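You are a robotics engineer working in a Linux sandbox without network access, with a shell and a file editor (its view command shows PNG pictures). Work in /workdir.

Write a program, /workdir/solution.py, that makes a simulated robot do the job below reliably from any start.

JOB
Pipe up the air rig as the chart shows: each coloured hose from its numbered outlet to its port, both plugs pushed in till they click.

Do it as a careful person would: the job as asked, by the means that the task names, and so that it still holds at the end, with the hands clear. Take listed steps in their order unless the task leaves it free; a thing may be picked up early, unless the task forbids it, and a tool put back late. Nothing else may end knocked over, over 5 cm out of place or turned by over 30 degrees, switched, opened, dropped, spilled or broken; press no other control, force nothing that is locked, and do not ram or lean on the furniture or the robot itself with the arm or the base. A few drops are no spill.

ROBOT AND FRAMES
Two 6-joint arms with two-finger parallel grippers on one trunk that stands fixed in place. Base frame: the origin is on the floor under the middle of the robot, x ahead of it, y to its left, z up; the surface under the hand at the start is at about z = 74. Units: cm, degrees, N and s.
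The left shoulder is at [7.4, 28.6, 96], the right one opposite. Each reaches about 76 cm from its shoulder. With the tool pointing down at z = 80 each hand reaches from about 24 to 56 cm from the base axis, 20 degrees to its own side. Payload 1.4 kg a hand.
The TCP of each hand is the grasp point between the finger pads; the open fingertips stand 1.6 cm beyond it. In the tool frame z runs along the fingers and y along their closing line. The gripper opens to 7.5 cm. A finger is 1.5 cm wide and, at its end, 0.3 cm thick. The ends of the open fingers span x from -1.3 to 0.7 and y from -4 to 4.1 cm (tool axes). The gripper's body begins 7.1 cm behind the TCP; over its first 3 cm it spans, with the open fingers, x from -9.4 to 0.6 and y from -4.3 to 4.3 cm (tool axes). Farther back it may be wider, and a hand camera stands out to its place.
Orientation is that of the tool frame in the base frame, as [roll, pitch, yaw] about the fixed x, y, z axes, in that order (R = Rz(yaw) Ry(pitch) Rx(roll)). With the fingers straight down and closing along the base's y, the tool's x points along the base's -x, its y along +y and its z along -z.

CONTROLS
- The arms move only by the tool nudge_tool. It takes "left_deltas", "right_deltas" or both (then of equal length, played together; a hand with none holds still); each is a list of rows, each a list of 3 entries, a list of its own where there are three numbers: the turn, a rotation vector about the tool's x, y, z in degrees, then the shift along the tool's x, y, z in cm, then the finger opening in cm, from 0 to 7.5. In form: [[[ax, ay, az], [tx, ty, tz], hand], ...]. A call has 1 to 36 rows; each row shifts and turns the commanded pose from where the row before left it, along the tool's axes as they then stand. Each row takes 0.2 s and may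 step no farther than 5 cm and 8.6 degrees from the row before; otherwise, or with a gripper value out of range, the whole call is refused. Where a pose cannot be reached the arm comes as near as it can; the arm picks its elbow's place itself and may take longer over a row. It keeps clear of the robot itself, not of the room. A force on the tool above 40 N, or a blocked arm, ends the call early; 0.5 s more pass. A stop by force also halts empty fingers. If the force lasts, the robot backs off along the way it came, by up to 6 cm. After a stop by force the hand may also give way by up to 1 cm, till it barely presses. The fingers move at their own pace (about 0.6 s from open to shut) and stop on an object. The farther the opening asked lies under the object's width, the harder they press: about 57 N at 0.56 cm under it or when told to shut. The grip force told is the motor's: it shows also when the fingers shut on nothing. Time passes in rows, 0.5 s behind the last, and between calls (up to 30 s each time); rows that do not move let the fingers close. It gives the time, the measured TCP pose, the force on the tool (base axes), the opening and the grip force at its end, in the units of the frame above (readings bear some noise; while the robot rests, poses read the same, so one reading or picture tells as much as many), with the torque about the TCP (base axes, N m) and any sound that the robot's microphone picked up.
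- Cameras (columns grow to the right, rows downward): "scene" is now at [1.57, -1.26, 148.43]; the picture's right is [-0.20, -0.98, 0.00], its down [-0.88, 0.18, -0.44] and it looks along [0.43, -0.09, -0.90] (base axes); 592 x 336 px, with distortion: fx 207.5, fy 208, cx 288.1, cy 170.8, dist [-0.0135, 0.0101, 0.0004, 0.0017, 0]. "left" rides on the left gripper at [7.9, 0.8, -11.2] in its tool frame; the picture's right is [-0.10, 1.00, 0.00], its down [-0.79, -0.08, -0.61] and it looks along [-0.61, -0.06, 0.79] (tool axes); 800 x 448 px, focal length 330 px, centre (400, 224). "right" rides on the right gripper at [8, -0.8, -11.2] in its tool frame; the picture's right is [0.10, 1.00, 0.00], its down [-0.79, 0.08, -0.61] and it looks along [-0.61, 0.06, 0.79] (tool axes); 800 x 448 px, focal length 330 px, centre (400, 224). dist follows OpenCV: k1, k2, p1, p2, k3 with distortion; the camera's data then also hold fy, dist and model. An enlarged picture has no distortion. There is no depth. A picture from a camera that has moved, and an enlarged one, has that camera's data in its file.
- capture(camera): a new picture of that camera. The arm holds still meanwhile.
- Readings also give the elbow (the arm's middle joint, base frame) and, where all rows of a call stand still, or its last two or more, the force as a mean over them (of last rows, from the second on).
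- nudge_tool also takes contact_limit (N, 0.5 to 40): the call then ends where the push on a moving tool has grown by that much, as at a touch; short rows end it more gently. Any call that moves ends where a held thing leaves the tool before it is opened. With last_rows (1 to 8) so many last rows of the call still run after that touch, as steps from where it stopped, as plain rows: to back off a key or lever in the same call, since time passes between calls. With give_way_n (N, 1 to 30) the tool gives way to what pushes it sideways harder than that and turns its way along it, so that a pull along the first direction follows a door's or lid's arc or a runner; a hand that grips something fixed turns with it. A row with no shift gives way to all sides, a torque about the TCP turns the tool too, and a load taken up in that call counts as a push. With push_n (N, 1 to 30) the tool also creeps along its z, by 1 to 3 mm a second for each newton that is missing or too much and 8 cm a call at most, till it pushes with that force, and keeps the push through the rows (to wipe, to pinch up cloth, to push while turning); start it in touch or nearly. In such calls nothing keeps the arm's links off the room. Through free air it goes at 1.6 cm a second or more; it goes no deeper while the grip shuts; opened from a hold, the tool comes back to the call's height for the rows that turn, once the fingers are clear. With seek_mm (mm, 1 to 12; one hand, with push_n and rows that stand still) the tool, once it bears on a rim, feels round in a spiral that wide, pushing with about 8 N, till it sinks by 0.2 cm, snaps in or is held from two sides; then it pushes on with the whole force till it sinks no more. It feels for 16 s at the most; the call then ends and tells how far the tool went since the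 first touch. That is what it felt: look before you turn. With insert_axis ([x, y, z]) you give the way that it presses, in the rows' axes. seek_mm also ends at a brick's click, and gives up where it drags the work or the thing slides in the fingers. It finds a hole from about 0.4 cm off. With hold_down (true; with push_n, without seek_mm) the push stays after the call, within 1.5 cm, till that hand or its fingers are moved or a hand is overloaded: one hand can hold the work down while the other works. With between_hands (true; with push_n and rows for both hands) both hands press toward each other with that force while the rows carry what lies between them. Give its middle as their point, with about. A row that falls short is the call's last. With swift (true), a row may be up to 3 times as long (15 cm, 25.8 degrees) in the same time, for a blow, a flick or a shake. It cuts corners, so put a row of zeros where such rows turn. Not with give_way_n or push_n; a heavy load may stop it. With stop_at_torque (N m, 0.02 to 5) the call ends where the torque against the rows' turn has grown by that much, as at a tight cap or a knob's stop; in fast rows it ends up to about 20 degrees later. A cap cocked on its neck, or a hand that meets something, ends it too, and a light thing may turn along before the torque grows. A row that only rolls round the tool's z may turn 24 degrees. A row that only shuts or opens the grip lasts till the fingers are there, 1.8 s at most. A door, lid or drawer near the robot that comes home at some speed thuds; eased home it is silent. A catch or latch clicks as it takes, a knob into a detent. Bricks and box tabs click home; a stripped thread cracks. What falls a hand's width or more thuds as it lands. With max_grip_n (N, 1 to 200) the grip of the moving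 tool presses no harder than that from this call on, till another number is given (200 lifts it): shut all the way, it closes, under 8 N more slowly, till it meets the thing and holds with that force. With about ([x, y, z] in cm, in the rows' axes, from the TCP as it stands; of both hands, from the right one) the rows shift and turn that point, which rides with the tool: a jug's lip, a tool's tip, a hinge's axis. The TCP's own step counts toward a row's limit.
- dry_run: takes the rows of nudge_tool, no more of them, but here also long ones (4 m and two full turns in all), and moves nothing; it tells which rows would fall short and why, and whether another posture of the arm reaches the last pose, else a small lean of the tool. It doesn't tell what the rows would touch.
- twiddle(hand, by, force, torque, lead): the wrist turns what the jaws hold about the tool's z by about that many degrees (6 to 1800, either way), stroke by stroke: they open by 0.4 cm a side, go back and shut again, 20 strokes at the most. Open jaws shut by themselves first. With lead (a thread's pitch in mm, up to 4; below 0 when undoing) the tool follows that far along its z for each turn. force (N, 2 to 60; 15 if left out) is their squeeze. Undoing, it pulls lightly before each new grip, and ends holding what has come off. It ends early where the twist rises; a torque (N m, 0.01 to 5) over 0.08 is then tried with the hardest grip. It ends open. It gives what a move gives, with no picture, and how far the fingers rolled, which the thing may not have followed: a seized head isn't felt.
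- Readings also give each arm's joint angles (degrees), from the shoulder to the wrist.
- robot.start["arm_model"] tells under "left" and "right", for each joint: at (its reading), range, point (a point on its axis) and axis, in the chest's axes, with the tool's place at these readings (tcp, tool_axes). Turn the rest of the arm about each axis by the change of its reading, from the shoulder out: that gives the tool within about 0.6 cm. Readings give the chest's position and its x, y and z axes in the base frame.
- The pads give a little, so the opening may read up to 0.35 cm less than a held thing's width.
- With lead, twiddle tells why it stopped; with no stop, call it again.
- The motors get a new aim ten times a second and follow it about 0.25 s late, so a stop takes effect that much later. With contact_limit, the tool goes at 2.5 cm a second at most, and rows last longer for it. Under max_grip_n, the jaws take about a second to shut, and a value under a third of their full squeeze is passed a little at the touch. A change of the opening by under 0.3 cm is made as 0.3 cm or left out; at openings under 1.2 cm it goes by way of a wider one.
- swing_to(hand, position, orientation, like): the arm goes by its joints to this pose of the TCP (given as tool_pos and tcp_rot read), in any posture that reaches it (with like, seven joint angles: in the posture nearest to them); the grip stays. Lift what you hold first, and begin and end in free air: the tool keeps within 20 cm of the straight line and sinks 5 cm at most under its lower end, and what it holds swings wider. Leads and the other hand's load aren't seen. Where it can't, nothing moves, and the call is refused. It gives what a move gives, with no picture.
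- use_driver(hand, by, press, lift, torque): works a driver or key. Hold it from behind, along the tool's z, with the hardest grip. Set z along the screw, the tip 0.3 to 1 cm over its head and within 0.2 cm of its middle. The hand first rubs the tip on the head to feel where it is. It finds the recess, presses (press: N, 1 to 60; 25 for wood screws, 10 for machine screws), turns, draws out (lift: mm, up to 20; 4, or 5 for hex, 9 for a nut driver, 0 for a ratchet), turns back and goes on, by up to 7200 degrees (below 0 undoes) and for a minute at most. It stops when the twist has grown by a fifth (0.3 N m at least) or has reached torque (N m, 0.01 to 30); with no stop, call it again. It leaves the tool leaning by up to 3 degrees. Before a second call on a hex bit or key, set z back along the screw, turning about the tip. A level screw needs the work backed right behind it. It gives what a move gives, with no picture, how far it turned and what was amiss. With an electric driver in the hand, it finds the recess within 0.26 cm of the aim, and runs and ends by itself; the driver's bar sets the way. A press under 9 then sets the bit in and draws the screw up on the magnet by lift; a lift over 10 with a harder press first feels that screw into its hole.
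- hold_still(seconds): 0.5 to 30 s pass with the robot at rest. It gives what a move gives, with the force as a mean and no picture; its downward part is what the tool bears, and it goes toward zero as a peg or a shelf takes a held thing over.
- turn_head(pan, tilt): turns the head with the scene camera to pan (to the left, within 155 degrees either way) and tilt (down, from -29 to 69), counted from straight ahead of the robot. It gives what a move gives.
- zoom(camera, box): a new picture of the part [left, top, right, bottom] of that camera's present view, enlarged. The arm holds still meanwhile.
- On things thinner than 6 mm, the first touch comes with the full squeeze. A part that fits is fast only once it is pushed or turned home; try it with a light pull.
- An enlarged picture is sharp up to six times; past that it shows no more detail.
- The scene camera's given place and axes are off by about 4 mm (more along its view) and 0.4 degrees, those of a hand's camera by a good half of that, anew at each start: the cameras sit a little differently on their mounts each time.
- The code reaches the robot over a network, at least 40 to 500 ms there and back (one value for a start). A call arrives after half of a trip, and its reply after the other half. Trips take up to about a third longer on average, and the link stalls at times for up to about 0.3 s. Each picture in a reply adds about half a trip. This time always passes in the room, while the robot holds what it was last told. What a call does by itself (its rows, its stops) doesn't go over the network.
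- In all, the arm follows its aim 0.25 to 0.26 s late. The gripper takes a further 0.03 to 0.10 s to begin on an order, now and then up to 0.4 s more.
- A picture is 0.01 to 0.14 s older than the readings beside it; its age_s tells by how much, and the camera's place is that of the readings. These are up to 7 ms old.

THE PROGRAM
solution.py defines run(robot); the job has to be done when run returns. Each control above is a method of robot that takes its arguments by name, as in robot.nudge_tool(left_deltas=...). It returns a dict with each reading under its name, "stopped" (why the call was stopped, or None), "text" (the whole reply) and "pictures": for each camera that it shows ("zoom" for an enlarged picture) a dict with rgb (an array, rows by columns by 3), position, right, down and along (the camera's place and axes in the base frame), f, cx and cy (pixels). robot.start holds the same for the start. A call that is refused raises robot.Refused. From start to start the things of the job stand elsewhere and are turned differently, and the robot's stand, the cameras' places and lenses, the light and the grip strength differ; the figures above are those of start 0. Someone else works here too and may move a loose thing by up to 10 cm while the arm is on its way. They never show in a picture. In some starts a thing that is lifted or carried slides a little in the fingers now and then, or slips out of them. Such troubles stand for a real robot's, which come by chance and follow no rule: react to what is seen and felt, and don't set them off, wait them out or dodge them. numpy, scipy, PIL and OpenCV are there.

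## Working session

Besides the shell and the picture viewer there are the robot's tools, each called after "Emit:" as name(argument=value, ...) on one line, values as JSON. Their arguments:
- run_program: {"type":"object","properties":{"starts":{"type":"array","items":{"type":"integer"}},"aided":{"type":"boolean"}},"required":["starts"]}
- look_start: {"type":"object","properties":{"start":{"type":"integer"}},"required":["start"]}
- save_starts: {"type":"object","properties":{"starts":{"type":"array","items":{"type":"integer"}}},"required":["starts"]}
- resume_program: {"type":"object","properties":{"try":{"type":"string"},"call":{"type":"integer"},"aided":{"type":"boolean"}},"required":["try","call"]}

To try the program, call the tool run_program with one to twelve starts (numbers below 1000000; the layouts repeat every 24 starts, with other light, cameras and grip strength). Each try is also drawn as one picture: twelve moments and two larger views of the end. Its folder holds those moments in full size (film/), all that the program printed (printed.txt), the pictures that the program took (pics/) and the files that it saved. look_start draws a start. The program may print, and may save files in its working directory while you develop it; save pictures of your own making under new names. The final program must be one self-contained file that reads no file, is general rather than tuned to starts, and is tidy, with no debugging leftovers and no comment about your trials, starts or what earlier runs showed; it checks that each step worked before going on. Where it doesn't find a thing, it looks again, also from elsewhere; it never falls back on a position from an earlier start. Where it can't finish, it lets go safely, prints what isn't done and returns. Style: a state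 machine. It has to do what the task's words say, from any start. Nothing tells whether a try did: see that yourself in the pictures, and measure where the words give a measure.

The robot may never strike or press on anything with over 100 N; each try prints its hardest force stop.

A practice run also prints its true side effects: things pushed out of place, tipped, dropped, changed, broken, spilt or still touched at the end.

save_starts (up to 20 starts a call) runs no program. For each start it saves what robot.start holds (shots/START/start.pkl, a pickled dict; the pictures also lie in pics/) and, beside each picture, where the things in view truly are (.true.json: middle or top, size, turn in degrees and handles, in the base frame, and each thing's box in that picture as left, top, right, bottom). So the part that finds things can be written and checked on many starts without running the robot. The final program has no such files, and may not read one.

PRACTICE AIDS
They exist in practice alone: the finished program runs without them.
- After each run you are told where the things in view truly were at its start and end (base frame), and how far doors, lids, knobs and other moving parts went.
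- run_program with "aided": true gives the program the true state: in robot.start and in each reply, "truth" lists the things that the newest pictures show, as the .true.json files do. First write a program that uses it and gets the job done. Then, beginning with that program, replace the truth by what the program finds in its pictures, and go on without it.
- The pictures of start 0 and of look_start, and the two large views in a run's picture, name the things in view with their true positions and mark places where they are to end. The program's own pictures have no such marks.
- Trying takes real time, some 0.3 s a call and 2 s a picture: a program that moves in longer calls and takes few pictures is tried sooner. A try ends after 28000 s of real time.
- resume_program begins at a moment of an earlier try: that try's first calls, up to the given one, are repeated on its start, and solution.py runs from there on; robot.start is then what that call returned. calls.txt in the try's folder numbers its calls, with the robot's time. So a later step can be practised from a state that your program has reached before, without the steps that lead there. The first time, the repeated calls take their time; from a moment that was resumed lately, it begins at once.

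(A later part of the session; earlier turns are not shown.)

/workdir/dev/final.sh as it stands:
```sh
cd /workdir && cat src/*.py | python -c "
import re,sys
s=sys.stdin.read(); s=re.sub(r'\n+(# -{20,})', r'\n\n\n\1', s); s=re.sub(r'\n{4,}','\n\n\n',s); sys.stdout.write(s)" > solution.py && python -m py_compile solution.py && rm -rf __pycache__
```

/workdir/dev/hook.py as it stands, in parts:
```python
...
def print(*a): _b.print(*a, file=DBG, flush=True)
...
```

View /workdir/runs/035_start74/film.png

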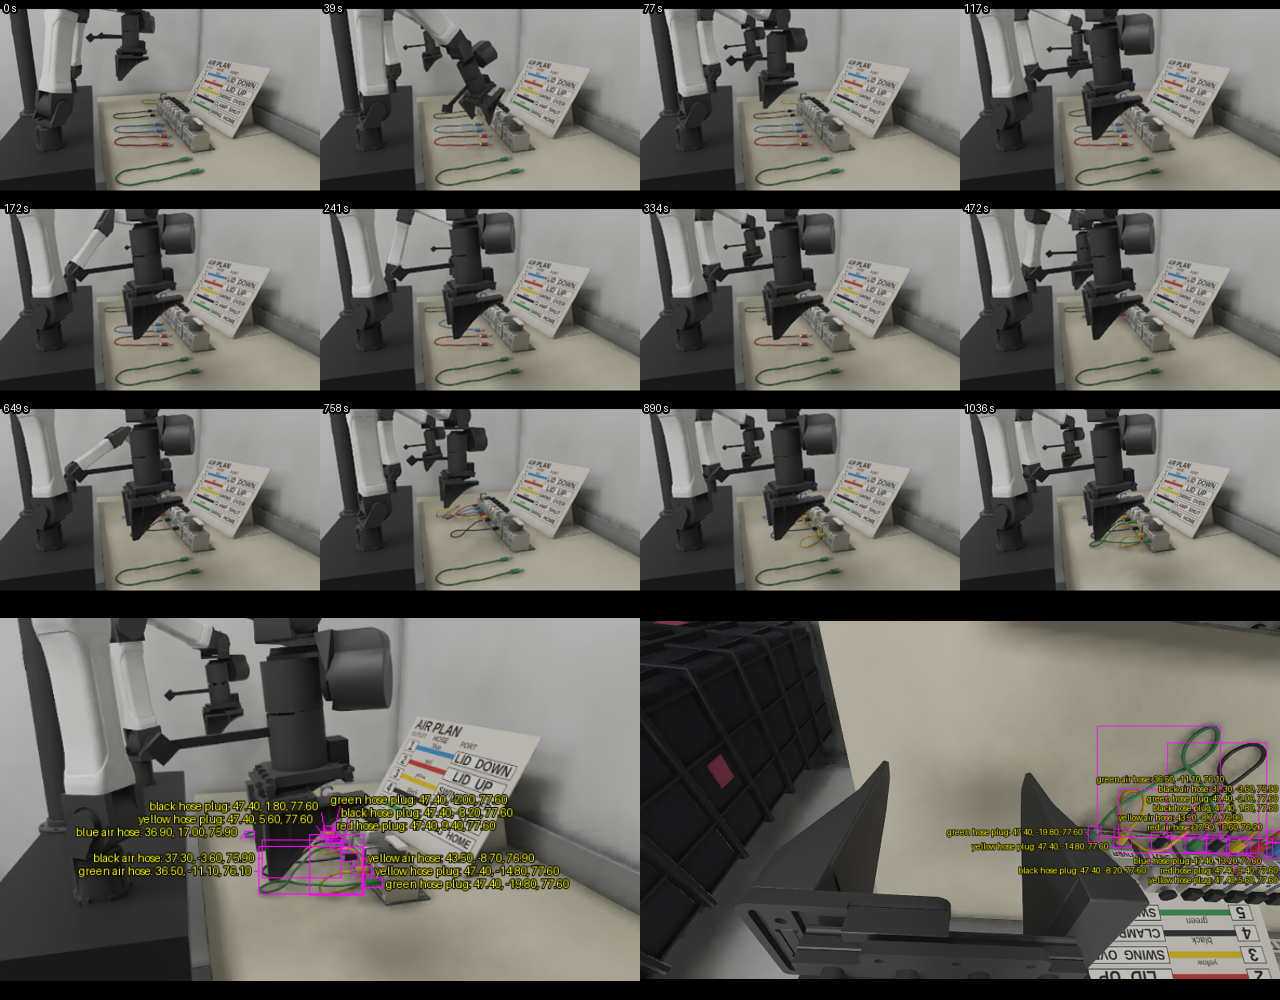

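```bash
cd /workdir; ls runs/035_start89 runs/035_start89/film; ls runs/035_start89/pics | tail -10; grep -n "Trouble\|TEXT\|SHOWN\|REFUSED\|  >" runs/035_start*/dbg.txt | cut -c1-230
```

```text
runs/035_start89:
calls.txt
dbg.txt
film
film.png
log.pkl
map00.png
map01.png
map02.png
map03.png
map04.png
map05.png
map06.png
map07.png
map08.png
map09.png
map10.png
map11.png
map12.png
map13.png
map14.png
map15.png
map16.png
pics
printed.txt
solution.py

runs/035_start89/film:
00_0s.png
01_49s.png
02_86s.png
03_144s.png
04_209s.png
05_325s.png
06_451s.png
07_662s.png
08_778s.png
09_961s.png
10_1122s.png
11_1320s.png
772_left.json
772_left.png
774_left.json
774_left.png
776_left.json
776_left.png
778_left.json
778_left.png
781_left.json
781_left.png
runs/035_start80/dbg.txt:33:  TEXT 309 take_plug nudge_tool [] stopped in row 1 (left hand): the force on the tool passed its limit at 40 N (the readings are from after the 
runs/035_start80/dbg.txt:34:Trouble: the plug has left the fingers
runs/035_start80/dbg.txt:35:  > recover 311
runs/035_start81/dbg.txt:99:  TEXT 645 let_go nudge_tool ["right hand out of reach, approached as far as the arm can: row 1 (row 1: the arm can't take that pose from this posture; short by 0.0 cm and 3.0 degrees)"] 
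```

```bash
cd /workdir; python - <<'E'
import glob,cv2,numpy as np,re
rows=[]
for s in (74,89):
    fs=sorted(glob.glob(f'runs/035_start{s}/pics/*_left.png'),key=lambda f:int(re.findall(r'(\d+)_left',f)[0]))[-6:]
    print(fs)
    ims=[cv2.resize(cv2.imread(f),None,fx=.6,fy=.6,interpolation=cv2.INTER_AREA) for f in fs]
    rows+= [np.hstack(ims[:3]),np.hstack(ims[3:])]
cv2.imwrite('v/a.png',np.vstack(rows))
E
sed -n 25,42p runs/035_start80/dbg.txt | cut -c1-220
```

```text
['runs/035_start74/pics/629_left.png', 'runs/035_start74/pics/666_left.png', 'runs/035_start74/pics/668_left.png', 'runs/035_start74/pics/670_left.png', 'runs/035_start74/pics/672_left.png', 'runs/035_start74/pics/674_left.png']
['runs/035_start89/pics/734_left.png', 'runs/035_start89/pics/772_left.png', 'runs/035_start89/pics/774_left.png', 'runs/035_start89/pics/776_left.png', 'runs/035_start89/pics/778_left.png', 'runs/035_start89/pics/781_left.png']
#4 call 206 t 380 n=8 cpu 0.3 left yellow [56.06 37.72] h22 t15 HOSE -> (array([36.52, 39.17]), 11)
  settled 0.25 [0.1  0.03 0.23]
#5 call 241 t 446 n=8 cpu 0.1 left black [38.59 28.1 ] h-27 t30  -> (array([44., 34.]), 0)
  settled 0.69 [-0.29 -0.1   0.62]
#6 call 270 t 499 n=8 cpu 0.0 left black r0.2 p1 [39.   24.91] h-27 t30  -> (array([34., 27.]), -15)
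  settled 0.13 [-0.11  0.05  0.04]
#7 call 301 t 556 n=8 cpu 0.1 left red r0.3 p-13 [36.72 12.15] h23 t30  -> (array([40., 20.]), 15)
  settled 0.11 [-0.04  0.1  -0.02]
  TEXT 309 take_plug nudge_tool [] stopped in row 1 (left hand): the force on the tool passed its limit at 40 N (the readings are from after the 
Trouble: the plug has left the fingers
  > recover 311
#8 call 332 t 609 n=8 cpu 0.1 left red [37.38 13.09] h24 t30  -> (array([40., 20.]), 15)
  settled 0.34 [ 0.13 -0.11  0.29]
#9 call 365 t 670 n=8 cpu 0.1 right red [37.07 -3.89] h-47 t30  -> (array([44.,  9.]), -30)
  settled 0.49 [0.11 0.07 0.48]
#10 call 398 t 727 n=8 cpu 0.0 left black [34.92 26.13] h-35 t30  -> 4
  settled 0.34 [-0.18  0.12  0.26]
  held [-0.39 -0.01  1.31] pitch -0.1 score 0.49 hole [0.04 0.15] tip [-1.99  0.19 -0.39]
```

View /workdir/v/a.png

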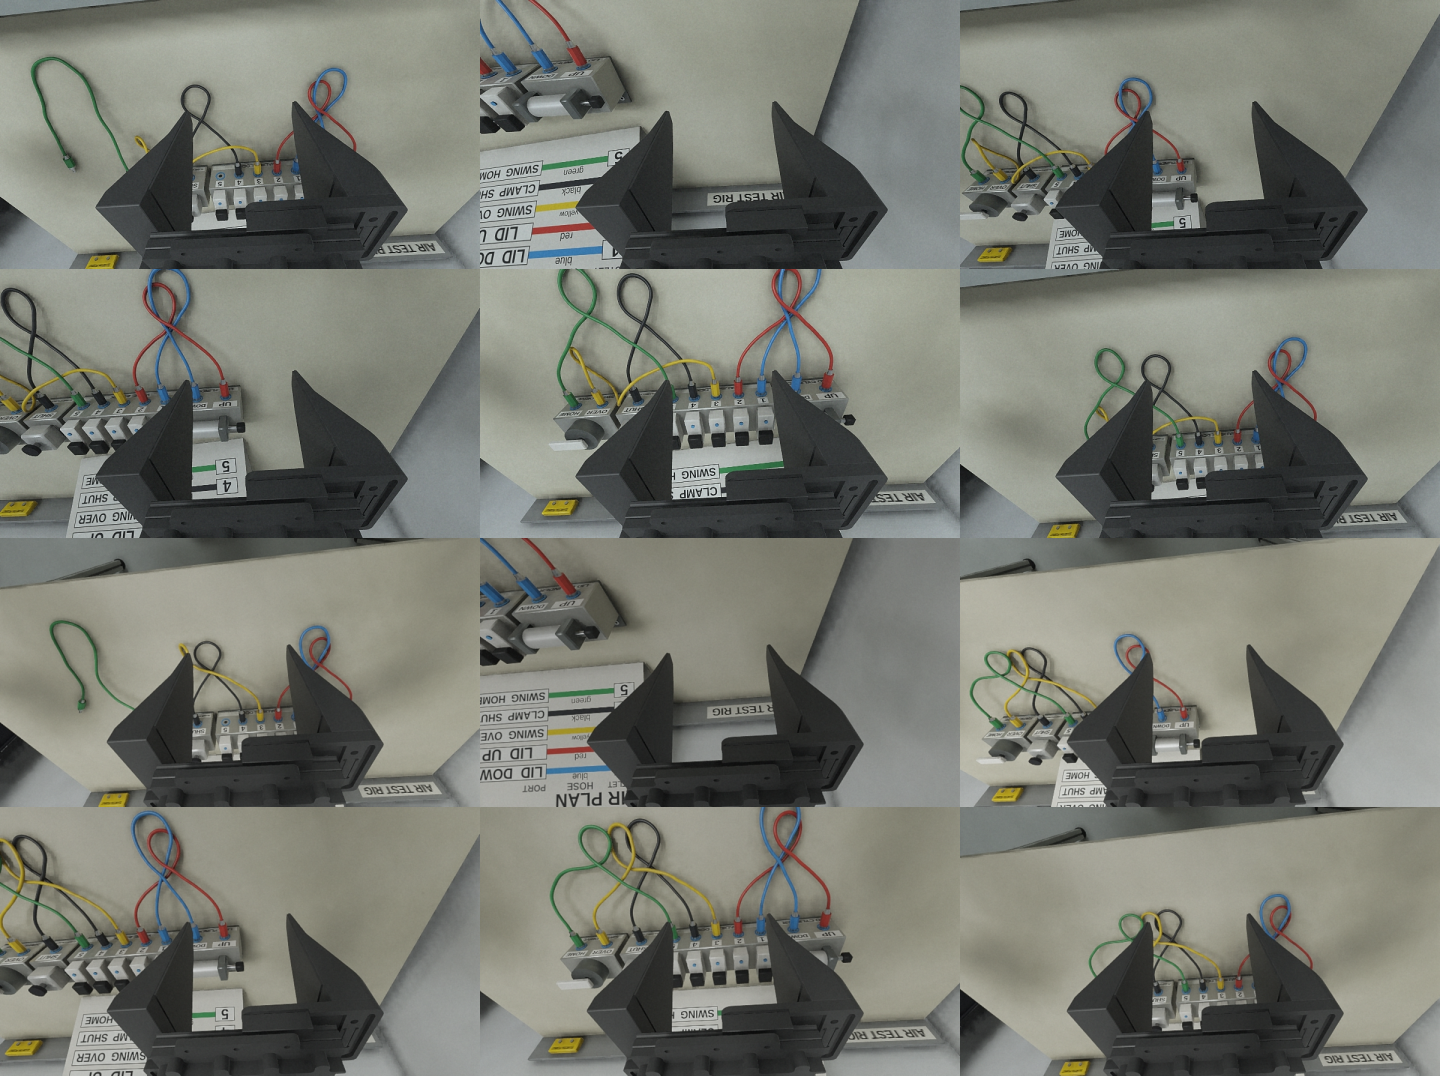

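```bash
cd /workdir; cp -r src src_ok035; sh dev/final.sh; grep -n "open(\|pickle\|truth\|imwrite\|import " solution.py; md5sum solution.py; python -m pyflakes solution.py 2>&1 | head; awk 'length>120' solution.py | wc -l
```

```text
8:import itertools
9:from collections import Counter, namedtuple
11:import cv2
12:import numpy as np
13:from scipy.optimize import linear_sum_assignment
14:from scipy.spatial.transform import Rotation
204efcf7afc58ba3e77f1e93995231fb  solution.py
python3.13: No module named pyflakes
0
```

Emit:
run_program(starts=[1000,2017,3034,4051,5068,6085,7102,8119,9136,10153,11171,12191])

```text
start 1000: the program ran to its end; ended at 1172 s after 656 calls; force stops 0; side effects: none; picture: runs/036_start1000/film.png
truly, at the start (base frame, cm): blue air hose middle [35.2, 12.2, 74.3]; blue hose plug middle [46.7, 15.3, 74.6], turned -92.0 degrees; blue hose plug middle [46.4, 8.1, 74.6], turned -92.0 degrees; red air hose middle [38.4, -3.9, 74.3]; red hose plug middle [49.5, 0.5, 74.6], turned -86.0 degrees; red hose plug middle [50.0, -6.7, 74.6], turned -86.0 degrees; yellow air hose middle [60.5, 51.8, 74.3]; yellow hose plug middle [73.6, 48.0, 74.6], turned -122.0 degrees; yellow hose plug middle [69.9, 41.8, 74.6], turned -122.0 degrees; black air hose middle [38.2, 25.6, 74.3]; black hose plug middle [48.3, 31.9, 74.6], turned -75.0 degrees; black hose plug middle [50.1, 25.0, 74.6], turned -75.0 degrees; green air hose middle [44.9, -23.0, 74.3]; green hose plug middle [57.3, -17.3, 74.6], turned -80.0 degrees; green hose plug middle [58.5, -24.4, 74.6], turned -80.0 degrees
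truly, at the end (base frame, cm): blue air hose middle [41.9, 27.0, 75.9]; blue hose plug middle [52.4, 23.2, 77.6], turned -90.0 degrees; blue hose plug middle [52.4, 28.8, 77.6], turned -90.0 degrees; red air hose middle [42.9, 26.6, 76.2]; red hose plug middle [52.4, 19.4, 77.6], turned -90.0 degrees; red hose plug middle [52.4, 33.8, 77.6], turned -90.0 degrees; yellow air hose middle [42.1, 5.4, 76.2]; yellow hose plug middle [52.4, -4.8, 77.6], turned -90.0 degrees; yellow hose plug middle [52.4, 15.6, 77.6], turned -90.0 degrees; black air hose middle [42.3, 6.8, 75.8]; black hose plug middle [52.4, 1.8, 77.6], turned -90.0 degrees; black hose plug middle [52.4, 11.8, 77.6], turned -90.0 degrees; green air hose middle [41.6, -0.8, 76.2]; green hose plug middle [52.4, -9.8, 77.6], turned -90.0 degrees; green hose plug middle [52.4, 8.0, 77.6], turned -90.0 degrees
The blue plug has clicked into 1
The blue plug has clicked into LID DOWN
The red plug has clicked into 2
The red plug has clicked into LID UP
The black plug has clicked into 4
The black plug has clicked into CLAMP SHUT
The yellow plug has clicked into 3
The yellow plug has clicked into SWING OVER
The green plug has clicked into SWING HOME
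The green plug has clicked into 5
All hoses are plugged in.

start 2017: the program ran to its end; ended at 1276 s after 752 calls; force stops 0; side effects: none; picture: runs/036_start2017/film.png
truly, at the start (base frame, cm): blue air hose middle [31.2, 6.1, 74.5]; blue hose plug middle [42.7, 3.8, 74.6], turned -117.0 degrees; blue hose plug middle [40.2, -1.4, 74.6], turned -114.0 degrees; red air hose middle [31.2, -6.4, 74.3]; red hose plug middle [43.1, -6.1, 74.6], turned -106.0 degrees; red hose plug middle [41.2, -13.0, 74.6], turned -106.0 degrees; yellow air hose middle [41.5, 27.5, 74.3]; yellow hose plug middle [50.8, 37.2, 74.6], turned -56.0 degrees; black air hose middle [28.2, 15.2, 74.3]; black hose plug middle [39.0, 20.4, 74.6], turned -81.0 degrees; black hose plug middle [40.0, 13.8, 74.6], turned -78.0 degrees; green air hose middle [27.8, -31.0, 74.3]; green hose plug middle [41.3, -29.1, 74.6], turned -98.0 degrees; green hose plug middle [40.4, -36.3, 74.6], turned -98.0 degrees
truly, at the end (base frame, cm): blue air hose middle [36.9, 17.0, 75.9]; blue hose plug middle [47.4, 13.2, 77.6], turned -90.0 degrees; blue hose plug middle [47.4, 18.8, 77.6], turned -90.0 degrees; red air hose middle [38.0, 16.6, 76.2]; red hose plug middle [47.4, 9.4, 77.6], turned -90.0 degrees; red hose plug middle [47.4, 23.8, 77.6], turned -90.0 degrees; yellow air hose middle [37.2, -5.0, 76.2]; yellow hose plug middle [47.4, -14.8, 77.6], turned -90.0 degrees; yellow hose plug middle [47.4, 5.6, 77.6], turned -90.0 degrees; black air hose middle [37.3, -3.3, 75.9]; black hose plug middle [47.4, -8.2, 77.6], turned -90.0 degrees; black hose plug middle [47.4, 1.8, 77.6], turned -90.0 degrees; green air hose middle [36.5, -11.1, 76.2]; green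 hose plug middle [47.4, -19.8, 77.6], turned -90.0 degrees; green hose plug middle [47.4, -2.0, 77.6], turned -90.0 degrees
The blue plug has clicked into 1
The blue plug has clicked into LID DOWN
The red plug has clicked into 2
The red plug has clicked into LID UP
The black plug has clicked into 4
The black plug has clicked into CLAMP SHUT
The yellow plug has clicked into 3
The yellow plug has clicked into SWING OVER
The green plug has clicked into SWING HOME
The green plug has clicked into 5
All hoses are plugged in.

start 3034: the program ran to its end; ended at 1310 s after 762 calls; force stops 0; side effects: none; picture: runs/036_start3034/film.png
truly, at the start (base frame, cm): blue air hose middle [37.8, 5.6, 74.3]; blue hose plug middle [50.4, 5.6, 74.6], turned -125.0 degrees; blue hose plug middle [46.3, -0.3, 74.6], turned -125.0 degrees; red air hose middle [36.8, -5.4, 74.3]; red hose plug middle [48.6, -7.3, 74.6], turned -117.0 degrees; red hose plug middle [45.3, -13.7, 74.6], turned -117.0 degrees; yellow air hose middle [36.8, 21.2, 74.3]; yellow hose plug middle [48.7, 27.9, 74.6], turned -76.0 degrees; yellow hose plug middle [50.4, 20.9, 74.6], turned -76.0 degrees; black air hose middle [30.1, 12.1, 74.4]; black hose plug middle [40.8, 16.3, 74.7], turned -84.0 degrees; black hose plug middle [42.1, 10.1, 74.6], turned -85.0 degrees; green air hose middle [43.2, -35.9, 74.3]; green hose plug middle [52.3, -25.7, 74.6], turned -57.0 degrees; green hose plug middle [56.3, -31.7, 74.6], turned -57.0 degrees
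truly, at the end (base frame, cm): blue air hose middle [41.8, 16.6, 76.1]; blue hose plug middle [52.4, 13.2, 77.6], turned -90.0 degrees; blue hose plug middle [52.4, 18.8, 77.6], turned -90.0 degrees; red air hose middle [43.0, 16.5, 76.2]; red hose plug middle [52.4, 9.4, 77.6], turned -90.0 degrees; yellow air hose middle [40.1, -4.5, 75.8]; yellow hose plug middle [52.4, 5.6, 77.6], turned -90.0 degrees; yellow hose plug middle [52.4, -14.8, 77.5], turned -91.0 degrees; black air hose middle [42.3, -3.2, 75.9]; black hose plug middle [52.4, -8.2, 77.6], turned -90.0 degrees; black hose plug middle [52.4, 1.8, 77.6], turned -90.0 degrees; green air hose middle [41.5, -11.2, 76.1]; green hose plug middle [52.4, -19.8, 77.6], turned -90.0 degrees; green hose plug middle [52.4, -2.0, 77.5], turned -90.0 degrees
The blue plug has clicked into 1
The blue plug has clicked into LID DOWN
The red plug has clicked into 2
The red plug has clicked into LID UP
The black plug has clicked into 4
The black plug has clicked into CLAMP SHUT
The yellow plug has clicked into 3
The yellow plug has clicked into SWING OVER
The green plug has clicked into SWING HOME
The green plug has clicked into 5
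All hoses are plugged in.

start 4051: the program ran to its end; ended at 1158 s after 623 calls; force stops 0; side effects: none; picture: runs/036_start4051/film.png
truly, at the start (base frame, cm): blue air hose middle [36.5, 8.4, 74.3]; blue hose plug middle [46.2, 15.4, 74.6], turned -71.0 degrees; blue hose plug middle [48.5, 8.6, 74.6], turned -71.0 degrees; red air hose middle [36.2, -4.5, 74.3]; red hose plug middle [46.7, 1.1, 74.6], turned -80.0 degrees; red hose plug middle [48.0, -6.0, 74.6], turned -80.0 degrees; yellow air hose middle [45.3, 48.3, 74.3]; yellow hose plug middle [58.7, 45.8, 74.6], turned -116.0 degrees; yellow hose plug middle [55.5, 39.3, 74.6], turned -116.0 degrees; black air hose middle [39.1, 31.2, 74.3]; black hose plug middle [50.8, 29.0, 74.6], turned -118.0 degrees; black hose plug middle [47.4, 22.7, 74.6], turned -118.0 degrees; green air hose middle [37.5, -16.1, 74.3]; green hose plug middle [50.6, -19.9, 74.6], turned -121.0 degrees; green hose plug middle [46.9, -26.1, 74.6], turned -121.0 degrees
truly, at the end (base frame, cm): blue air hose middle [41.9, 27.1, 75.9]; blue hose plug middle [52.4, 23.2, 77.6], turned -90.0 degrees; blue hose plug middle [52.4, 28.8, 77.6], turned -90.0 degrees; red air hose middle [42.9, 26.6, 76.2]; red hose plug middle [52.4, 19.4, 77.6], turned -90.0 degrees; red hose plug middle [52.4, 33.8, 77.6], turned -89.0 degrees; yellow air hose middle [42.2, 5.3, 76.2]; yellow hose plug middle [52.4, -4.8, 77.6], turned -90.0 degrees; yellow hose plug middle [52.4, 15.6, 77.6], turned -90.0 degrees; black air hose middle [42.3, 6.7, 75.8]; black hose plug middle [52.4, 1.8, 77.6], turned -90.0 degrees; black hose plug middle [52.4, 11.8, 77.6], turned -90.0 degrees; green air hose middle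 [41.6, -0.9, 76.1]; green hose plug middle [52.4, -9.8, 77.6], turned -90.0 degrees; green hose plug middle [52.4, 8.0, 77.6], turned -90.0 degrees
The blue plug has clicked into 1
The blue plug has clicked into LID DOWN
The red plug has clicked into 2
The red plug has clicked into LID UP
The black plug has clicked into 4
The black plug has clicked into CLAMP SHUT
The yellow plug has clicked into 3
The yellow plug has clicked into SWING OVER
The green plug has clicked into SWING HOME
The green plug has clicked into 5
All hoses are plugged in.

start 5068: the program ran to its end; ended at 1260 s after 699 calls; force stops 0; side effects: none; picture: runs/036_start5068/film.png
truly, at the start (base frame, cm): blue air hose middle [28.0, 3.2, 74.3]; blue hose plug middle [40.1, 6.0, 74.6], turned -90.0 degrees; blue hose plug middle [38.5, 1.0, 74.6], turned -80.0 degrees; red air hose middle [32.8, -7.9, 74.3]; red hose plug middle [44.6, -10.8, 74.6], turned -115.0 degrees; red hose plug middle [40.5, -16.7, 74.6], turned -123.0 degrees; yellow air hose middle [48.9, 43.5, 74.3]; yellow hose plug middle [61.3, 37.9, 74.6], turned -130.0 degrees; yellow hose plug middle [56.7, 32.3, 74.6], turned -130.0 degrees; black air hose middle [32.8, 27.0, 74.3]; black hose plug middle [44.2, 23.5, 74.6], turned -125.0 degrees; black hose plug middle [40.1, 17.6, 74.6], turned -125.0 degrees; green air hose middle [34.2, -18.0, 74.3]; green hose plug middle [47.0, -22.7, 74.6], turned -125.0 degrees; green hose plug middle [42.9, -28.6, 74.6], turned -125.0 degrees
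truly, at the end (base frame, cm): blue air hose middle [36.9, 17.0, 76.0]; blue hose plug middle [47.4, 13.2, 77.6], turned -90.0 degrees; blue hose plug middle [47.4, 18.8, 77.6], turned -90.0 degrees; red air hose middle [38.0, 16.6, 76.2]; red hose plug middle [47.4, 9.4, 77.6], turned -90.0 degrees; red hose plug middle [47.4, 23.8, 77.6], turned -90.0 degrees; yellow air hose middle [36.8, -3.4, 77.0]; yellow hose plug middle [47.4, -14.8, 77.6], turned -91.0 degrees; yellow hose plug middle [47.4, 5.6, 77.6], turned -90.0 degrees; black air hose middle [37.3, -3.6, 76.1]; black hose plug middle [47.4, -8.2, 77.6], turned -90.0 degrees; black hose plug middle [47.4, 1.8, 77.6], turned -90.0 degrees; green air hose middle [37.8, -8.2, 77.0]; green hose plug middle [47.4, -2.0, 77.6], turned -90.0 degrees; green hose plug middle [47.4, -19.8, 77.6], turned -91.0 degrees
The blue plug has clicked into 1
The blue plug has clicked into LID DOWN
The red plug has clicked into 2
The red plug has clicked into LID UP
The black plug has clicked into 4
The black plug has clicked into CLAMP SHUT
The yellow plug has clicked into 3
The yellow plug has clicked into SWING OVER
The green plug has clicked into SWING HOME
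The green plug has clicked into 5
All hoses are plugged in.

start 6085: the program ran to its end; ended at 1118 s after 625 calls; force stops 0; side effects: none; picture: runs/036_start6085/film.png
truly, at the start (base frame, cm): blue air hose middle [37.0, 13.6, 74.3]; blue hose plug middle [48.5, 16.9, 74.6], turned -91.0 degrees; blue hose plug middle [48.3, 9.7, 74.6], turned -91.0 degrees; red air hose middle [31.9, -6.0, 74.3]; red hose plug middle [41.1, 1.7, 74.6], turned -67.0 degrees; red hose plug middle [43.8, -4.9, 74.6], turned -67.0 degrees; yellow air hose middle [60.1, 41.4, 74.3]; yellow hose plug middle [72.6, 46.8, 74.6], turned -82.0 degrees; yellow hose plug middle [73.6, 39.7, 74.6], turned -82.0 degrees; black air hose middle [34.1, 29.1, 74.3]; black hose plug middle [46.0, 29.5, 74.6], turned -105.0 degrees; black hose plug middle [44.1, 22.6, 74.6], turned -105.0 degrees; green air hose middle [42.3, -29.3, 74.3]; green hose plug middle [53.7, -21.8, 74.6], turned -72.0 degrees; green hose plug middle [56.0, -28.6, 74.6], turned -72.0 degrees
truly, at the end (base frame, cm): blue air hose middle [41.7, 26.3, 76.0]; blue hose plug middle [52.4, 23.2, 77.6], turned -90.0 degrees; blue hose plug middle [52.4, 28.8, 77.6], turned -90.0 degrees; red air hose middle [43.2, 26.4, 76.2]; red hose plug middle [52.4, 19.4, 77.6], turned -90.0 degrees; red hose plug middle [52.4, 33.8, 77.6], turned -89.0 degrees; yellow air hose middle [42.1, 5.2, 76.2]; yellow hose plug middle [52.4, -4.8, 77.6], turned -90.0 degrees; yellow hose plug middle [52.4, 15.6, 77.6], turned -90.0 degrees; black air hose middle [42.3, 6.8, 75.9]; black hose plug middle [52.4, 1.8, 77.6], turned -90.0 degrees; black hose plug middle [52.4, 11.8, 77.6], turned -90.0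 degrees; green air hose middle [41.5, -1.1, 76.2]; green hose plug middle [52.4, -9.8, 77.6], turned -90.0 degrees; green hose plug middle [52.4, 8.0, 77.6], turned -90.0 degrees
The blue plug has clicked into 1
The blue plug has clicked into LID DOWN
The red plug has clicked into 2
The red plug has clicked into LID UP
The black plug has clicked into 4
The black plug has clicked into CLAMP SHUT
The yellow plug has clicked into 3
The yellow plug has clicked into SWING OVER
The green plug has clicked into SWING HOME
The green plug has clicked into 5
All hoses are plugged in.

start 7102: the program ran to its end; ended at 1599 s after 930 calls; force stops 0; side effects: none; picture: runs/036_start7102/film.png
truly, at the start (base frame, cm): blue air hose middle [33.6, -1.5, 74.5]; blue hose plug middle [44.2, 3.4, 74.6], turned -81.0 degrees; blue hose plug middle [45.3, -3.7, 74.6], turned -81.0 degrees; red air hose middle [31.1, -18.1, 74.3]; red hose plug middle [42.1, -13.7, 74.6], turned -86.0 degrees; red hose plug middle [42.7, -20.8, 74.6], turned -86.0 degrees; yellow air hose middle [31.3, 26.5, 74.3]; yellow hose plug middle [43.8, 32.0, 74.6], turned -82.0 degrees; yellow hose plug middle [44.8, 24.9, 74.6], turned -82.0 degrees; black air hose middle [28.0, 9.0, 74.3]; black hose plug middle [39.9, 8.2, 74.6], turned -111.0 degrees; black hose plug middle [37.3, 1.5, 74.6], turned -111.0 degrees; green air hose middle [55.9, -36.4, 74.3]; green hose plug middle [67.5, -28.5, 74.6], turned -76.0 degrees; green hose plug middle [69.2, -35.5, 74.6], turned -76.0 degrees
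truly, at the end (base frame, cm): blue air hose middle [39.6, 4.4, 78.3]; blue hose plug middle [47.4, 3.2, 77.6], turned -90.0 degrees; blue hose plug middle [47.4, 8.8, 77.6], turned -81.0 degrees; red air hose middle [37.7, 6.6, 76.8]; red hose plug middle [47.4, -0.6, 77.6], turned -90.0 degrees; red hose plug middle [47.4, 13.8, 77.6], turned -90.0 degrees; yellow air hose middle [37.4, -14.6, 76.1]; yellow hose plug middle [47.4, -24.8, 77.6], turned -90.0 degrees; yellow hose plug middle [47.4, -4.4, 77.6], turned -90.0 degrees; black air hose middle [41.4, -6.7, 76.9]; black hose plug middle [47.4, -8.2, 77.5], turned -89.0 degrees; black hose plug middle [47.3, -18.2, 77.6], turned 89.0 degrees; green air hose middle [37.4, -19.4, 76.9]; green hose plug middle [47.4, -12.0, 77.6], turned -90.0 degrees; green hose plug middle [47.4, -29.8, 77.6], turned -91.0 degrees
The black plug has clicked into 4
The black plug has clicked into CLAMP SHUT
The blue plug has clicked into LID DOWN
The blue hose is caught on something.
The blue plug has clicked into 1
The blue hose is caught on something.
Trouble: the hose is not where it was
The blue plug has clicked into LID DOWN
The red plug has clicked into 2
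The red plug has clicked into LID UP
The yellow plug has clicked into 3
The yellow plug has clicked into SWING OVER
The green plug has clicked into SWING HOME
The green plug has clicked into 5
The black plug has clicked into 4
All hoses are plugged in.

start 8119: the program ran to its end; ended at 1287 s after 696 calls; force stops 0; side effects: none; picture: runs/036_start8119/film.png
truly, at the start (base frame, cm): blue air hose middle [32.7, 7.9, 74.3]; blue hose plug middle [42.9, 14.7, 74.6], turned -72.0 degrees; blue hose plug middle [44.2, 7.4, 74.6], turned -73.0 degrees; red air hose middle [34.1, -1.1, 74.3]; red hose plug middle [44.7, 1.3, 74.6], turned -99.0 degrees; red hose plug middle [46.2, -4.4, 74.6], turned -93.0 degrees; yellow air hose middle [38.0, 46.1, 74.3]; yellow hose plug middle [50.9, 50.6, 74.6], turned -86.0 degrees; yellow hose plug middle [51.3, 43.4, 74.6], turned -86.0 degrees; black air hose middle [35.9, 19.6, 74.3]; black hose plug middle [45.3, 27.0, 74.6], turned -69.0 degrees; black hose plug middle [47.9, 20.2, 74.6], turned -69.0 degrees; green air hose middle [53.8, -13.2, 74.4]; green hose plug middle [67.2, -10.6, 74.6], turned -128.0 degrees; green hose plug middle [62.8, -16.3, 74.6], turned -128.0 degrees; air chart middle [75.8, 23.5, 87.3], turned -96.0 degrees
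truly, at the end (base frame, cm): blue air hose middle [41.9, 27.1, 75.9]; blue hose plug middle [52.4, 23.2, 77.6], turned -90.0 degrees; blue hose plug middle [52.4, 28.8, 77.6], turned -90.0 degrees; red air hose middle [42.9, 26.6, 76.2]; red hose plug middle [52.4, 19.4, 77.6], turned -90.0 degrees; red hose plug middle [52.4, 33.8, 77.6], turned -90.0 degrees; yellow air hose middle [42.2, 5.3, 76.1]; yellow hose plug middle [52.4, -4.8, 77.6], turned -90.0 degrees; yellow hose plug middle [52.4, 15.6, 77.6], turned -90.0 degrees; black air hose middle [42.3, 6.7, 75.8]; black hose plug middle [52.4, 1.8, 77.6], turned -90.0 degrees; black hose plug middle [52.4, 11.8, 77.6], turned -90.0 degrees; green air hose middle [42.5, -1.5, 76.2]; green hose plug middle [52.4, -9.8, 77.6], turned -90.0 degrees; green hose plug middle [52.4, 8.0, 77.6], turned -90.0 degrees
The blue plug has clicked into 1
The blue plug has clicked into LID DOWN
The red plug has clicked into 2
The red plug has clicked into LID UP
The black plug has clicked into 4
The black plug has clicked into CLAMP SHUT
The yellow plug has clicked into 3
The yellow plug has clicked into SWING OVER
The green plug has clicked into SWING HOME
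Trouble: a pose is out of reach
The green plug has clicked into 5
All hoses are plugged in.

start 9136: the program ran to its end; ended at 1368 s after 666 calls; force stops 0; side effects: none; picture: runs/036_start9136/film.png
truly, at the start (base frame, cm): blue air hose middle [35.2, 12.2, 74.3]; blue hose plug middle [46.7, 15.3, 74.6], turned -92.0 degrees; blue hose plug middle [46.4, 8.1, 74.6], turned -92.0 degrees; red air hose middle [38.4, -3.9, 74.3]; red hose plug middle [49.5, 0.5, 74.6], turned -86.0 degrees; red hose plug middle [50.0, -6.7, 74.6], turned -86.0 degrees; yellow air hose middle [60.5, 51.8, 74.3]; yellow hose plug middle [73.6, 48.0, 74.6], turned -122.0 degrees; yellow hose plug middle [69.9, 41.8, 74.6], turned -122.0 degrees; black air hose middle [38.2, 25.6, 74.3]; black hose plug middle [48.3, 31.9, 74.6], turned -75.0 degrees; black hose plug middle [50.1, 25.0, 74.6], turned -75.0 degrees; green air hose middle [44.9, -23.0, 74.3]; green hose plug middle [57.3, -17.3, 74.6], turned -80.0 degrees; green hose plug middle [58.5, -24.4, 74.6], turned -80.0 degrees
truly, at the end (base frame, cm): blue air hose middle [41.9, 26.9, 75.9]; blue hose plug middle [52.4, 23.2, 77.6], turned -90.0 degrees; blue hose plug middle [52.4, 28.8, 77.6], turned -90.0 degrees; red air hose middle [42.9, 26.6, 76.2]; red hose plug middle [52.4, 19.4, 77.6], turned -90.0 degrees; red hose plug middle [52.4, 33.8, 77.6], turned -90.0 degrees; yellow air hose middle [42.1, 5.3, 76.2]; yellow hose plug middle [52.4, -4.8, 77.6], turned -90.0 degrees; yellow hose plug middle [52.4, 15.6, 77.6], turned -90.0 degrees; black air hose middle [42.3, 6.7, 75.8]; black hose plug middle [52.4, 1.8, 77.6], turned -90.0 degrees; black hose plug middle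 [52.4, 11.8, 77.6], turned -90.0 degrees; green air hose middle [41.6, -0.9, 76.1]; green hose plug middle [52.4, -9.8, 77.6], turned -90.0 degrees; green hose plug middle [52.4, 8.0, 77.6], turned -90.0 degrees
The blue plug has clicked into 1
The blue plug has clicked into LID DOWN
The red plug has clicked into 2
The red plug has clicked into LID UP
The black plug has clicked into 4
The black plug has clicked into CLAMP SHUT
The yellow plug has clicked into 3
The yellow plug has clicked into SWING OVER
The green plug has clicked into SWING HOME
The green plug has clicked into 5
All hoses are plugged in.

start 10153: the program ran to its end; ended at 1452 s after 746 calls; force stops 0; side effects: none; picture: runs/036_start10153/film.png
truly, at the start (base frame, cm): blue air hose middle [31.2, 6.1, 74.5]; blue hose plug middle [42.7, 3.8, 74.6], turned -117.0 degrees; blue hose plug middle [40.2, -1.4, 74.6], turned -114.0 degrees; red air hose middle [31.2, -6.4, 74.3]; red hose plug middle [43.1, -6.1, 74.6], turned -106.0 degrees; red hose plug middle [41.2, -13.0, 74.6], turned -106.0 degrees; yellow air hose middle [41.5, 27.5, 74.3]; yellow hose plug middle [50.8, 37.2, 74.6], turned -56.0 degrees; black air hose middle [28.2, 15.2, 74.3]; black hose plug middle [39.0, 20.4, 74.6], turned -81.0 degrees; black hose plug middle [40.0, 13.8, 74.6], turned -78.0 degrees; green air hose middle [27.8, -31.0, 74.3]; green hose plug middle [41.3, -29.1, 74.6], turned -98.0 degrees; green hose plug middle [40.4, -36.3, 74.6], turned -98.0 degrees
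truly, at the end (base frame, cm): blue air hose middle [36.9, 17.0, 76.0]; blue hose plug middle [47.4, 13.2, 77.6], turned -90.0 degrees; blue hose plug middle [47.4, 18.8, 77.6], turned -90.0 degrees; red air hose middle [37.9, 16.6, 76.2]; red hose plug middle [47.4, 9.4, 77.6], turned -90.0 degrees; red hose plug middle [47.4, 23.8, 77.6], turned -89.0 degrees; yellow air hose middle [37.2, -5.0, 76.2]; yellow hose plug middle [47.4, -14.8, 77.6], turned -91.0 degrees; yellow hose plug middle [47.4, 5.6, 77.6], turned -90.0 degrees; black air hose middle [37.3, -3.2, 75.8]; black hose plug middle [47.4, -8.2, 77.6], turned -90.0 degrees; black hose plug middle [47.4, 1.8, 77.6], turned -90.0 degrees; green air hose middle [36.5, -11.0, 76.2]; green hose plug middle [47.4, -19.8, 77.6], turned -90.0 degrees; green hose plug middle [47.4, -2.0, 77.6], turned -90.0 degrees
The blue plug has clicked into 1
The blue plug has clicked into LID DOWN
The red plug has clicked into 2
The red plug has clicked into LID UP
The black plug has clicked into 4
The black plug has clicked into CLAMP SHUT
The yellow plug has clicked into 3
The yellow plug has clicked into SWING OVER
The green plug has clicked into SWING HOME
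The green plug has clicked into 5
All hoses are plugged in.

start 11171: the program ran to its end; ended at 1249 s after 722 calls; force stops 0; side effects: none; picture: runs/036_start11171/film.png
truly, at the start (base frame, cm): blue air hose middle [30.9, 6.9, 74.3]; blue hose plug middle [42.8, 6.0, 74.6], turned -112.0 degrees; blue hose plug middle [40.2, -0.7, 74.6], turned -112.0 degrees; red air hose middle [29.0, -17.8, 74.3]; red hose plug middle [37.5, -9.4, 74.6], turned -63.0 degrees; red hose plug middle [40.8, -15.8, 74.6], turned -63.0 degrees; yellow air hose middle [37.4, 29.4, 74.3]; yellow hose plug middle [46.4, 39.7, 74.6], turned -57.0 degrees; yellow hose plug middle [50.3, 33.6, 74.6], turned -56.0 degrees; black air hose middle [32.9, 19.9, 74.5]; black hose plug middle [44.3, 23.0, 74.7], turned -91.0 degrees; black hose plug middle [44.3, 16.2, 74.6], turned -92.0 degrees; green air hose middle [53.4, -25.4, 74.4]; green hose plug middle [64.6, -16.7, 74.6], turned -81.0 degrees; green hose plug middle [65.7, -23.8, 74.6], turned -81.0 degrees
truly, at the end (base frame, cm): blue air hose middle [36.8, 16.2, 76.0]; blue hose plug middle [47.4, 13.2, 77.6], turned -90.0 degrees; blue hose plug middle [47.4, 18.8, 77.6], turned -90.0 degrees; red air hose middle [38.0, 16.1, 76.3]; red hose plug middle [47.4, 9.4, 77.6], turned -90.0 degrees; red hose plug middle [47.4, 23.8, 77.6], turned -89.0 degrees; yellow air hose middle [39.3, -6.1, 77.2]; yellow hose plug middle [47.4, 5.6, 77.6], turned -89.0 degrees; yellow hose plug middle [47.4, -14.8, 77.6], turned -91.0 degrees; black air hose middle [38.0, -6.0, 77.2]; black hose plug middle [47.4, -8.2, 77.6], turned -90.0 degrees; black hose plug middle [47.4, 1.8, 77.6], turned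 -90.0 degrees; green air hose middle [36.2, -10.5, 76.9]; green hose plug middle [47.4, -19.8, 77.6], turned -90.0 degrees; green hose plug middle [47.4, -2.0, 77.6], turned -90.0 degrees
The blue plug has clicked into 1
The blue plug has clicked into LID DOWN
The red plug has clicked into 2
The red plug has clicked into LID UP
The black plug has clicked into 4
The black plug has clicked into CLAMP SHUT
The yellow plug has clicked into 3
The yellow plug has clicked into SWING OVER
The green plug has clicked into SWING HOME
The green plug has clicked into 5
All hoses are plugged in.

start 12191: the program ran to its end; ended at 1440 s after 834 calls; force stops 0; side effects: none; picture: runs/036_start12191/film.png
truly, at the start (base frame, cm): blue air hose middle [34.2, 0.8, 74.3]; blue hose plug middle [45.6, 4.2, 74.6], turned -90.0 degrees; blue hose plug middle [45.5, -3.0, 74.6], turned -90.0 degrees; red air hose middle [31.6, -17.0, 74.3]; red hose plug middle [40.3, -8.9, 74.6], turned -65.0 degrees; red hose plug middle [43.4, -15.4, 74.6], turned -65.0 degrees; yellow air hose middle [44.3, 27.9, 74.3]; yellow hose plug middle [53.6, 37.2, 74.6], turned -54.0 degrees; yellow hose plug middle [57.8, 31.3, 74.6], turned -54.0 degrees; black air hose middle [29.9, 10.0, 74.3]; black hose plug middle [40.4, 15.8, 74.6], turned -78.0 degrees; black hose plug middle [41.8, 8.8, 74.6], turned -78.0 degrees; green air hose middle [57.0, -37.0, 74.3]; green hose plug middle [65.8, -26.6, 74.6], turned -55.0 degrees; green hose plug middle [69.9, -32.5, 74.6], turned -55.0 degrees
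truly, at the end (base frame, cm): blue air hose middle [36.8, 16.8, 76.0]; blue hose plug middle [47.4, 13.2, 77.6], turned -90.0 degrees; blue hose plug middle [47.4, 18.8, 77.6], turned -90.0 degrees; red air hose middle [38.0, 16.6, 76.3]; red hose plug middle [47.4, 9.4, 77.6], turned -90.0 degrees; red hose plug middle [47.4, 23.8, 77.6], turned -90.0 degrees; yellow air hose middle [35.2, -3.8, 75.7]; yellow hose plug middle [47.4, 5.6, 77.6], turned -90.0 degrees; yellow hose plug middle [47.4, -14.8, 77.6], turned -90.0 degrees; black air hose middle [37.3, -3.2, 75.9]; black hose plug middle [47.4, -8.2, 77.6], turned -90.0 degrees; black hose plug middle [47.4, 1.8, 77.6], turned -90.0 degrees; green air hose middle [36.5, -11.0, 76.1]; green hose plug middle [47.4, -19.8, 77.6], turned -90.0 degrees; green hose plug middle [47.4, -2.0, 77.6], turned -90.0 degrees
The blue plug has clicked into 1
The blue plug has clicked into LID DOWN
The red plug has clicked into 2
The red plug has clicked into LID UP
The black plug has clicked into 4
The black plug has clicked into CLAMP SHUT
The yellow plug has clicked into 3
The yellow plug has clicked into SWING OVER
Trouble: a pose is out of reach
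Trouble: the plug is not where it was
The green plug has clicked into SWING HOME
The green plug has clicked into 5
All hoses are plugged in.
```

View /workdir/runs/036_start7102/film.png

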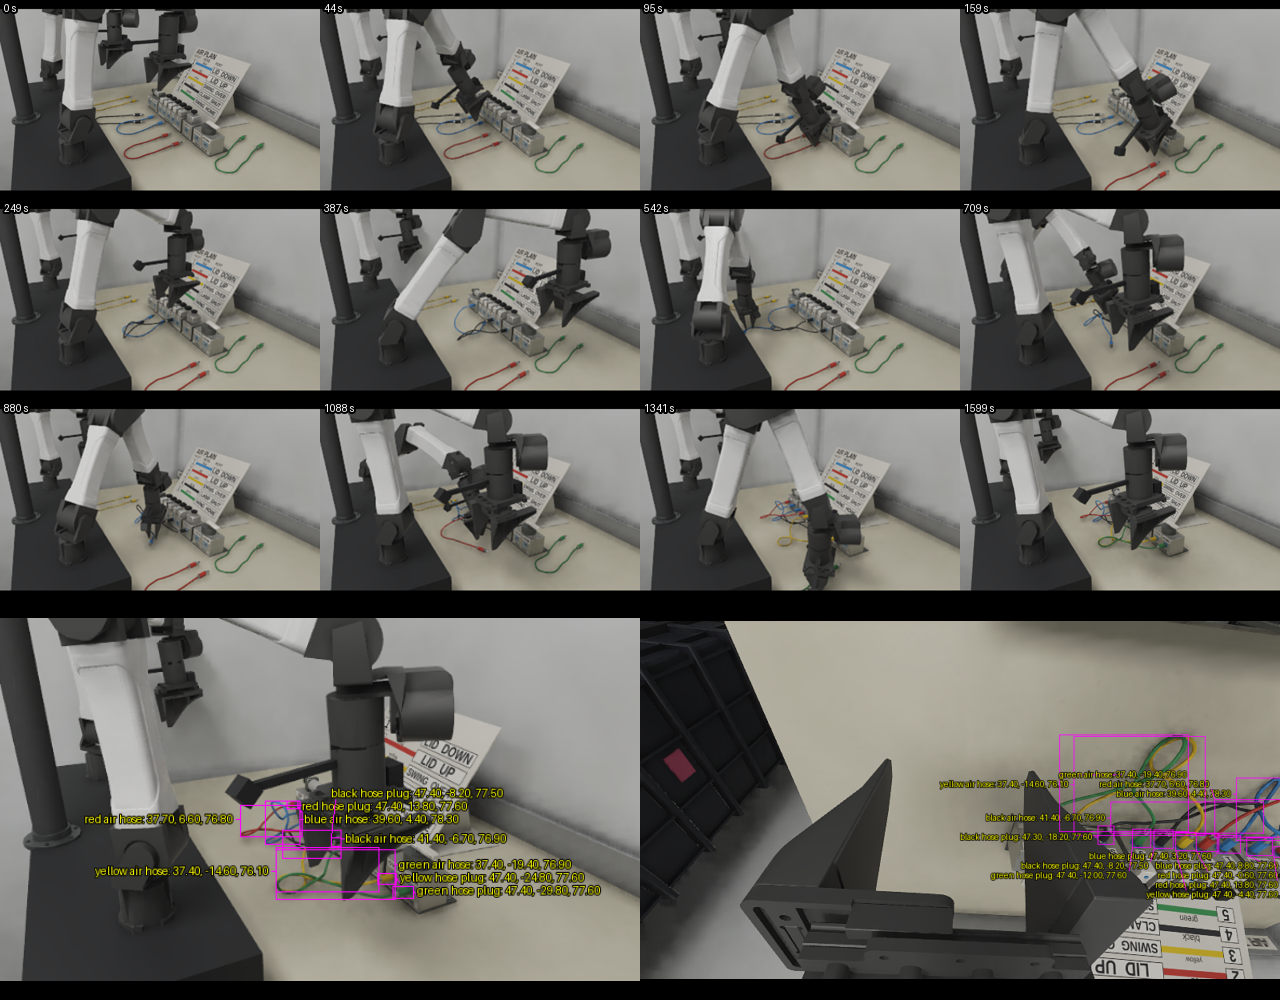

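```bash
cd /workdir; wc -l runs/036_start7102/calls.txt; head -5 runs/036_start7102/calls.txt | cut -c1-250; grep -n -i "snap\|thud\|heard" runs/036_start7102/calls.txt | cut -c1-200 | head -30; ls runs/036_start7102/pics | grep png | sort -n | tr '\n' ' '
```

```text
930 runs/036_start7102/calls.txt
1 3.2 s nudge_tool
2 5.6 s nudge_tool
3 7.8 s nudge_tool
4 7.9 s capture
5 10.1 s nudge_tool
000_left.png 000_right.png 000_scene.png 005_left.png 007_left.png 010_left.png 012_left.png 015_left.png 017_left.png 020_left.png 024_right.png 026_right.png 029_right.png 031_right.png 034_right.png 036_right.png 039_right.png 041_right.png 045_left.png 048_left.png 050_left.png 053_left.png 057_right.png 059_right.png 062_right.png 064_right.png 066_right.png 070_right.png 087_right.png 089_right.png 091_right.png 094_right.png 096_right.png 100_left.png 102_left.png 104_left.png 109_right.png 125_right.png 127_right.png 129_right.png 132_right.png 134_right.png 138_left.png 140_left.png 142_left.png 146_left.png 157_zoom.png 172_left.png 175_left.png 177_left.png 180_right.png 182_right.png 185_right.png 187_right.png 189_right.png 192_right.png 205_zoom.png 220_right.png 222_right.png 224_right.png 227_right.png 229_right.png 233_left.png 235_left.png 237_left.png 241_left.png 253_zoom.png 267_left.png 269_left.png 271_left.png 275_right.png 277_right.png 279_right.png 281_right.png 283_right.png 288_left.png 303_left.png 305_left.png 307_left.png 310_right.png 312_right.png 314_right.png 316_right.png 318_right.png 322_right.png 338_right.png 340_right.png 342_right.png 344_right.png 346_right.png 349_left.png 351_left.png 354_left.png 358_right.png 372_right.png 374_right.png 376_right.png 378_right.png 380_right.png 383_left.png 385_left.png 387_left.png 391_left.png 406_left.png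 408_left.png 410_left.png 413_right.png 415_right.png 417_right.png 419_right.png 421_right.png 426_left.png 439_left.png 441_left.png 443_left.png 447_right.png 449_right.png 451_right.png 453_right.png 455_right.png 459_left.png 470_zoom.png 483_left.png 485_left.png 487_left.png 491_right.png 493_right.png 495_right.png 497_right.png 499_right.png 503_left.png 521_left.png 523_left.png 525_left.png 528_right.png 530_right.png 532_right.png 534_right.png 536_right.png 541_left.png 546_left.png 548_left.png 550_left.png 554_right.png 556_right.png 558_right.png 560_right.png 562_right.png 565_right.png 579_right.png 581_right.png 583_right.png 585_right.png 587_right.png 590_left.png 592_left.png 594_left.png 599_right.png 609_zoom.png 614_zoom.png 628_right.png 630_right.png 632_right.png 634_right.png 636_right.png 639_left.png 641_left.png 643_left.png 647_right.png 660_zoom.png 673_right.png 675_right.png 677_right.png 679_right.png 681_right.png 684_left.png 686_left.png 688_left.png 692_left.png 702_zoom.png 708_zoom.png 721_left.png 724_left.png 726_left.png 730_right.png 732_right.png 734_right.png 736_right.png 738_right.png 742_left.png 752_zoom.png 766_left.png 768_left.png 770_left.png 773_right.png 775_right.png 777_right.png 779_right.png 781_right.png 784_right.png 796_zoom.png 811_right.png 813_right.png 815_right.png 817_right.png 819_right.png 823_left.png 825_left.png 827_left.png 831_right.png 845_right.png 847_right.png 849_right.png 851_right.png 853_right.png 856_left.png 858_left.png 860_left.png 864_right.png 874_zoom.png 890_right.png 892_right.png 894_right.png 896_right.png 898_right.png 902_left.png 904_left.png 906_left.png 910_right.png 920_zoom.png 925_zoom.png 931_zoom.png 944_right.png 946_right.png 948_right.png 950_right.png 952_right.png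 955_left.png 957_left.png 959_left.png 979_right.png 981_right.png 983_right.png 985_right.png 987_right.png 990_left.png 992_left.png 994_left.png 
```

```bash
cd /workdir; python - <<'E'
import cv2,numpy as np
P='runs/036_start7102/pics/%s.png'
names=['048_left','142_left','172_left','237_left','267_left','303_left','354_left','387_left','439_left','483_left','521_left','594_left','643_left','959_left','994_left','979_right']
ims=[]
for n in names:
    im=cv2.imread(P%n)[0:330,130:670].copy(); cv2.putText(im,n,(5,20),0,.6,(0,0,255),2); ims.append(cv2.resize(im,None,fx=.8,fy=.8,interpolation=cv2.INTER_AREA))
cv2.imwrite('v/a.png',np.vstack([np.hstack(ims[i:i+4]) for i in range(0,16,4)]))
ims=[]
for n in ['runs/036_start7102/pics/979_right.png','runs/036_start7102/pics/981_right.png']:
    ims.append(cv2.imread(n))
import glob,re
fs=sorted(glob.glob('runs/036_start3034/pics/*_left.png'),key=lambda f:int(re.findall(r'(\d+)_left',f)[0]))[-4:-2]
ims+= [cv2.imread(f) for f in fs]
cv2.imwrite('v/b.png',np.vstack([np.hstack(ims[:2]),np.hstack(ims[2:])]))
E
```

```text
(no output)
```

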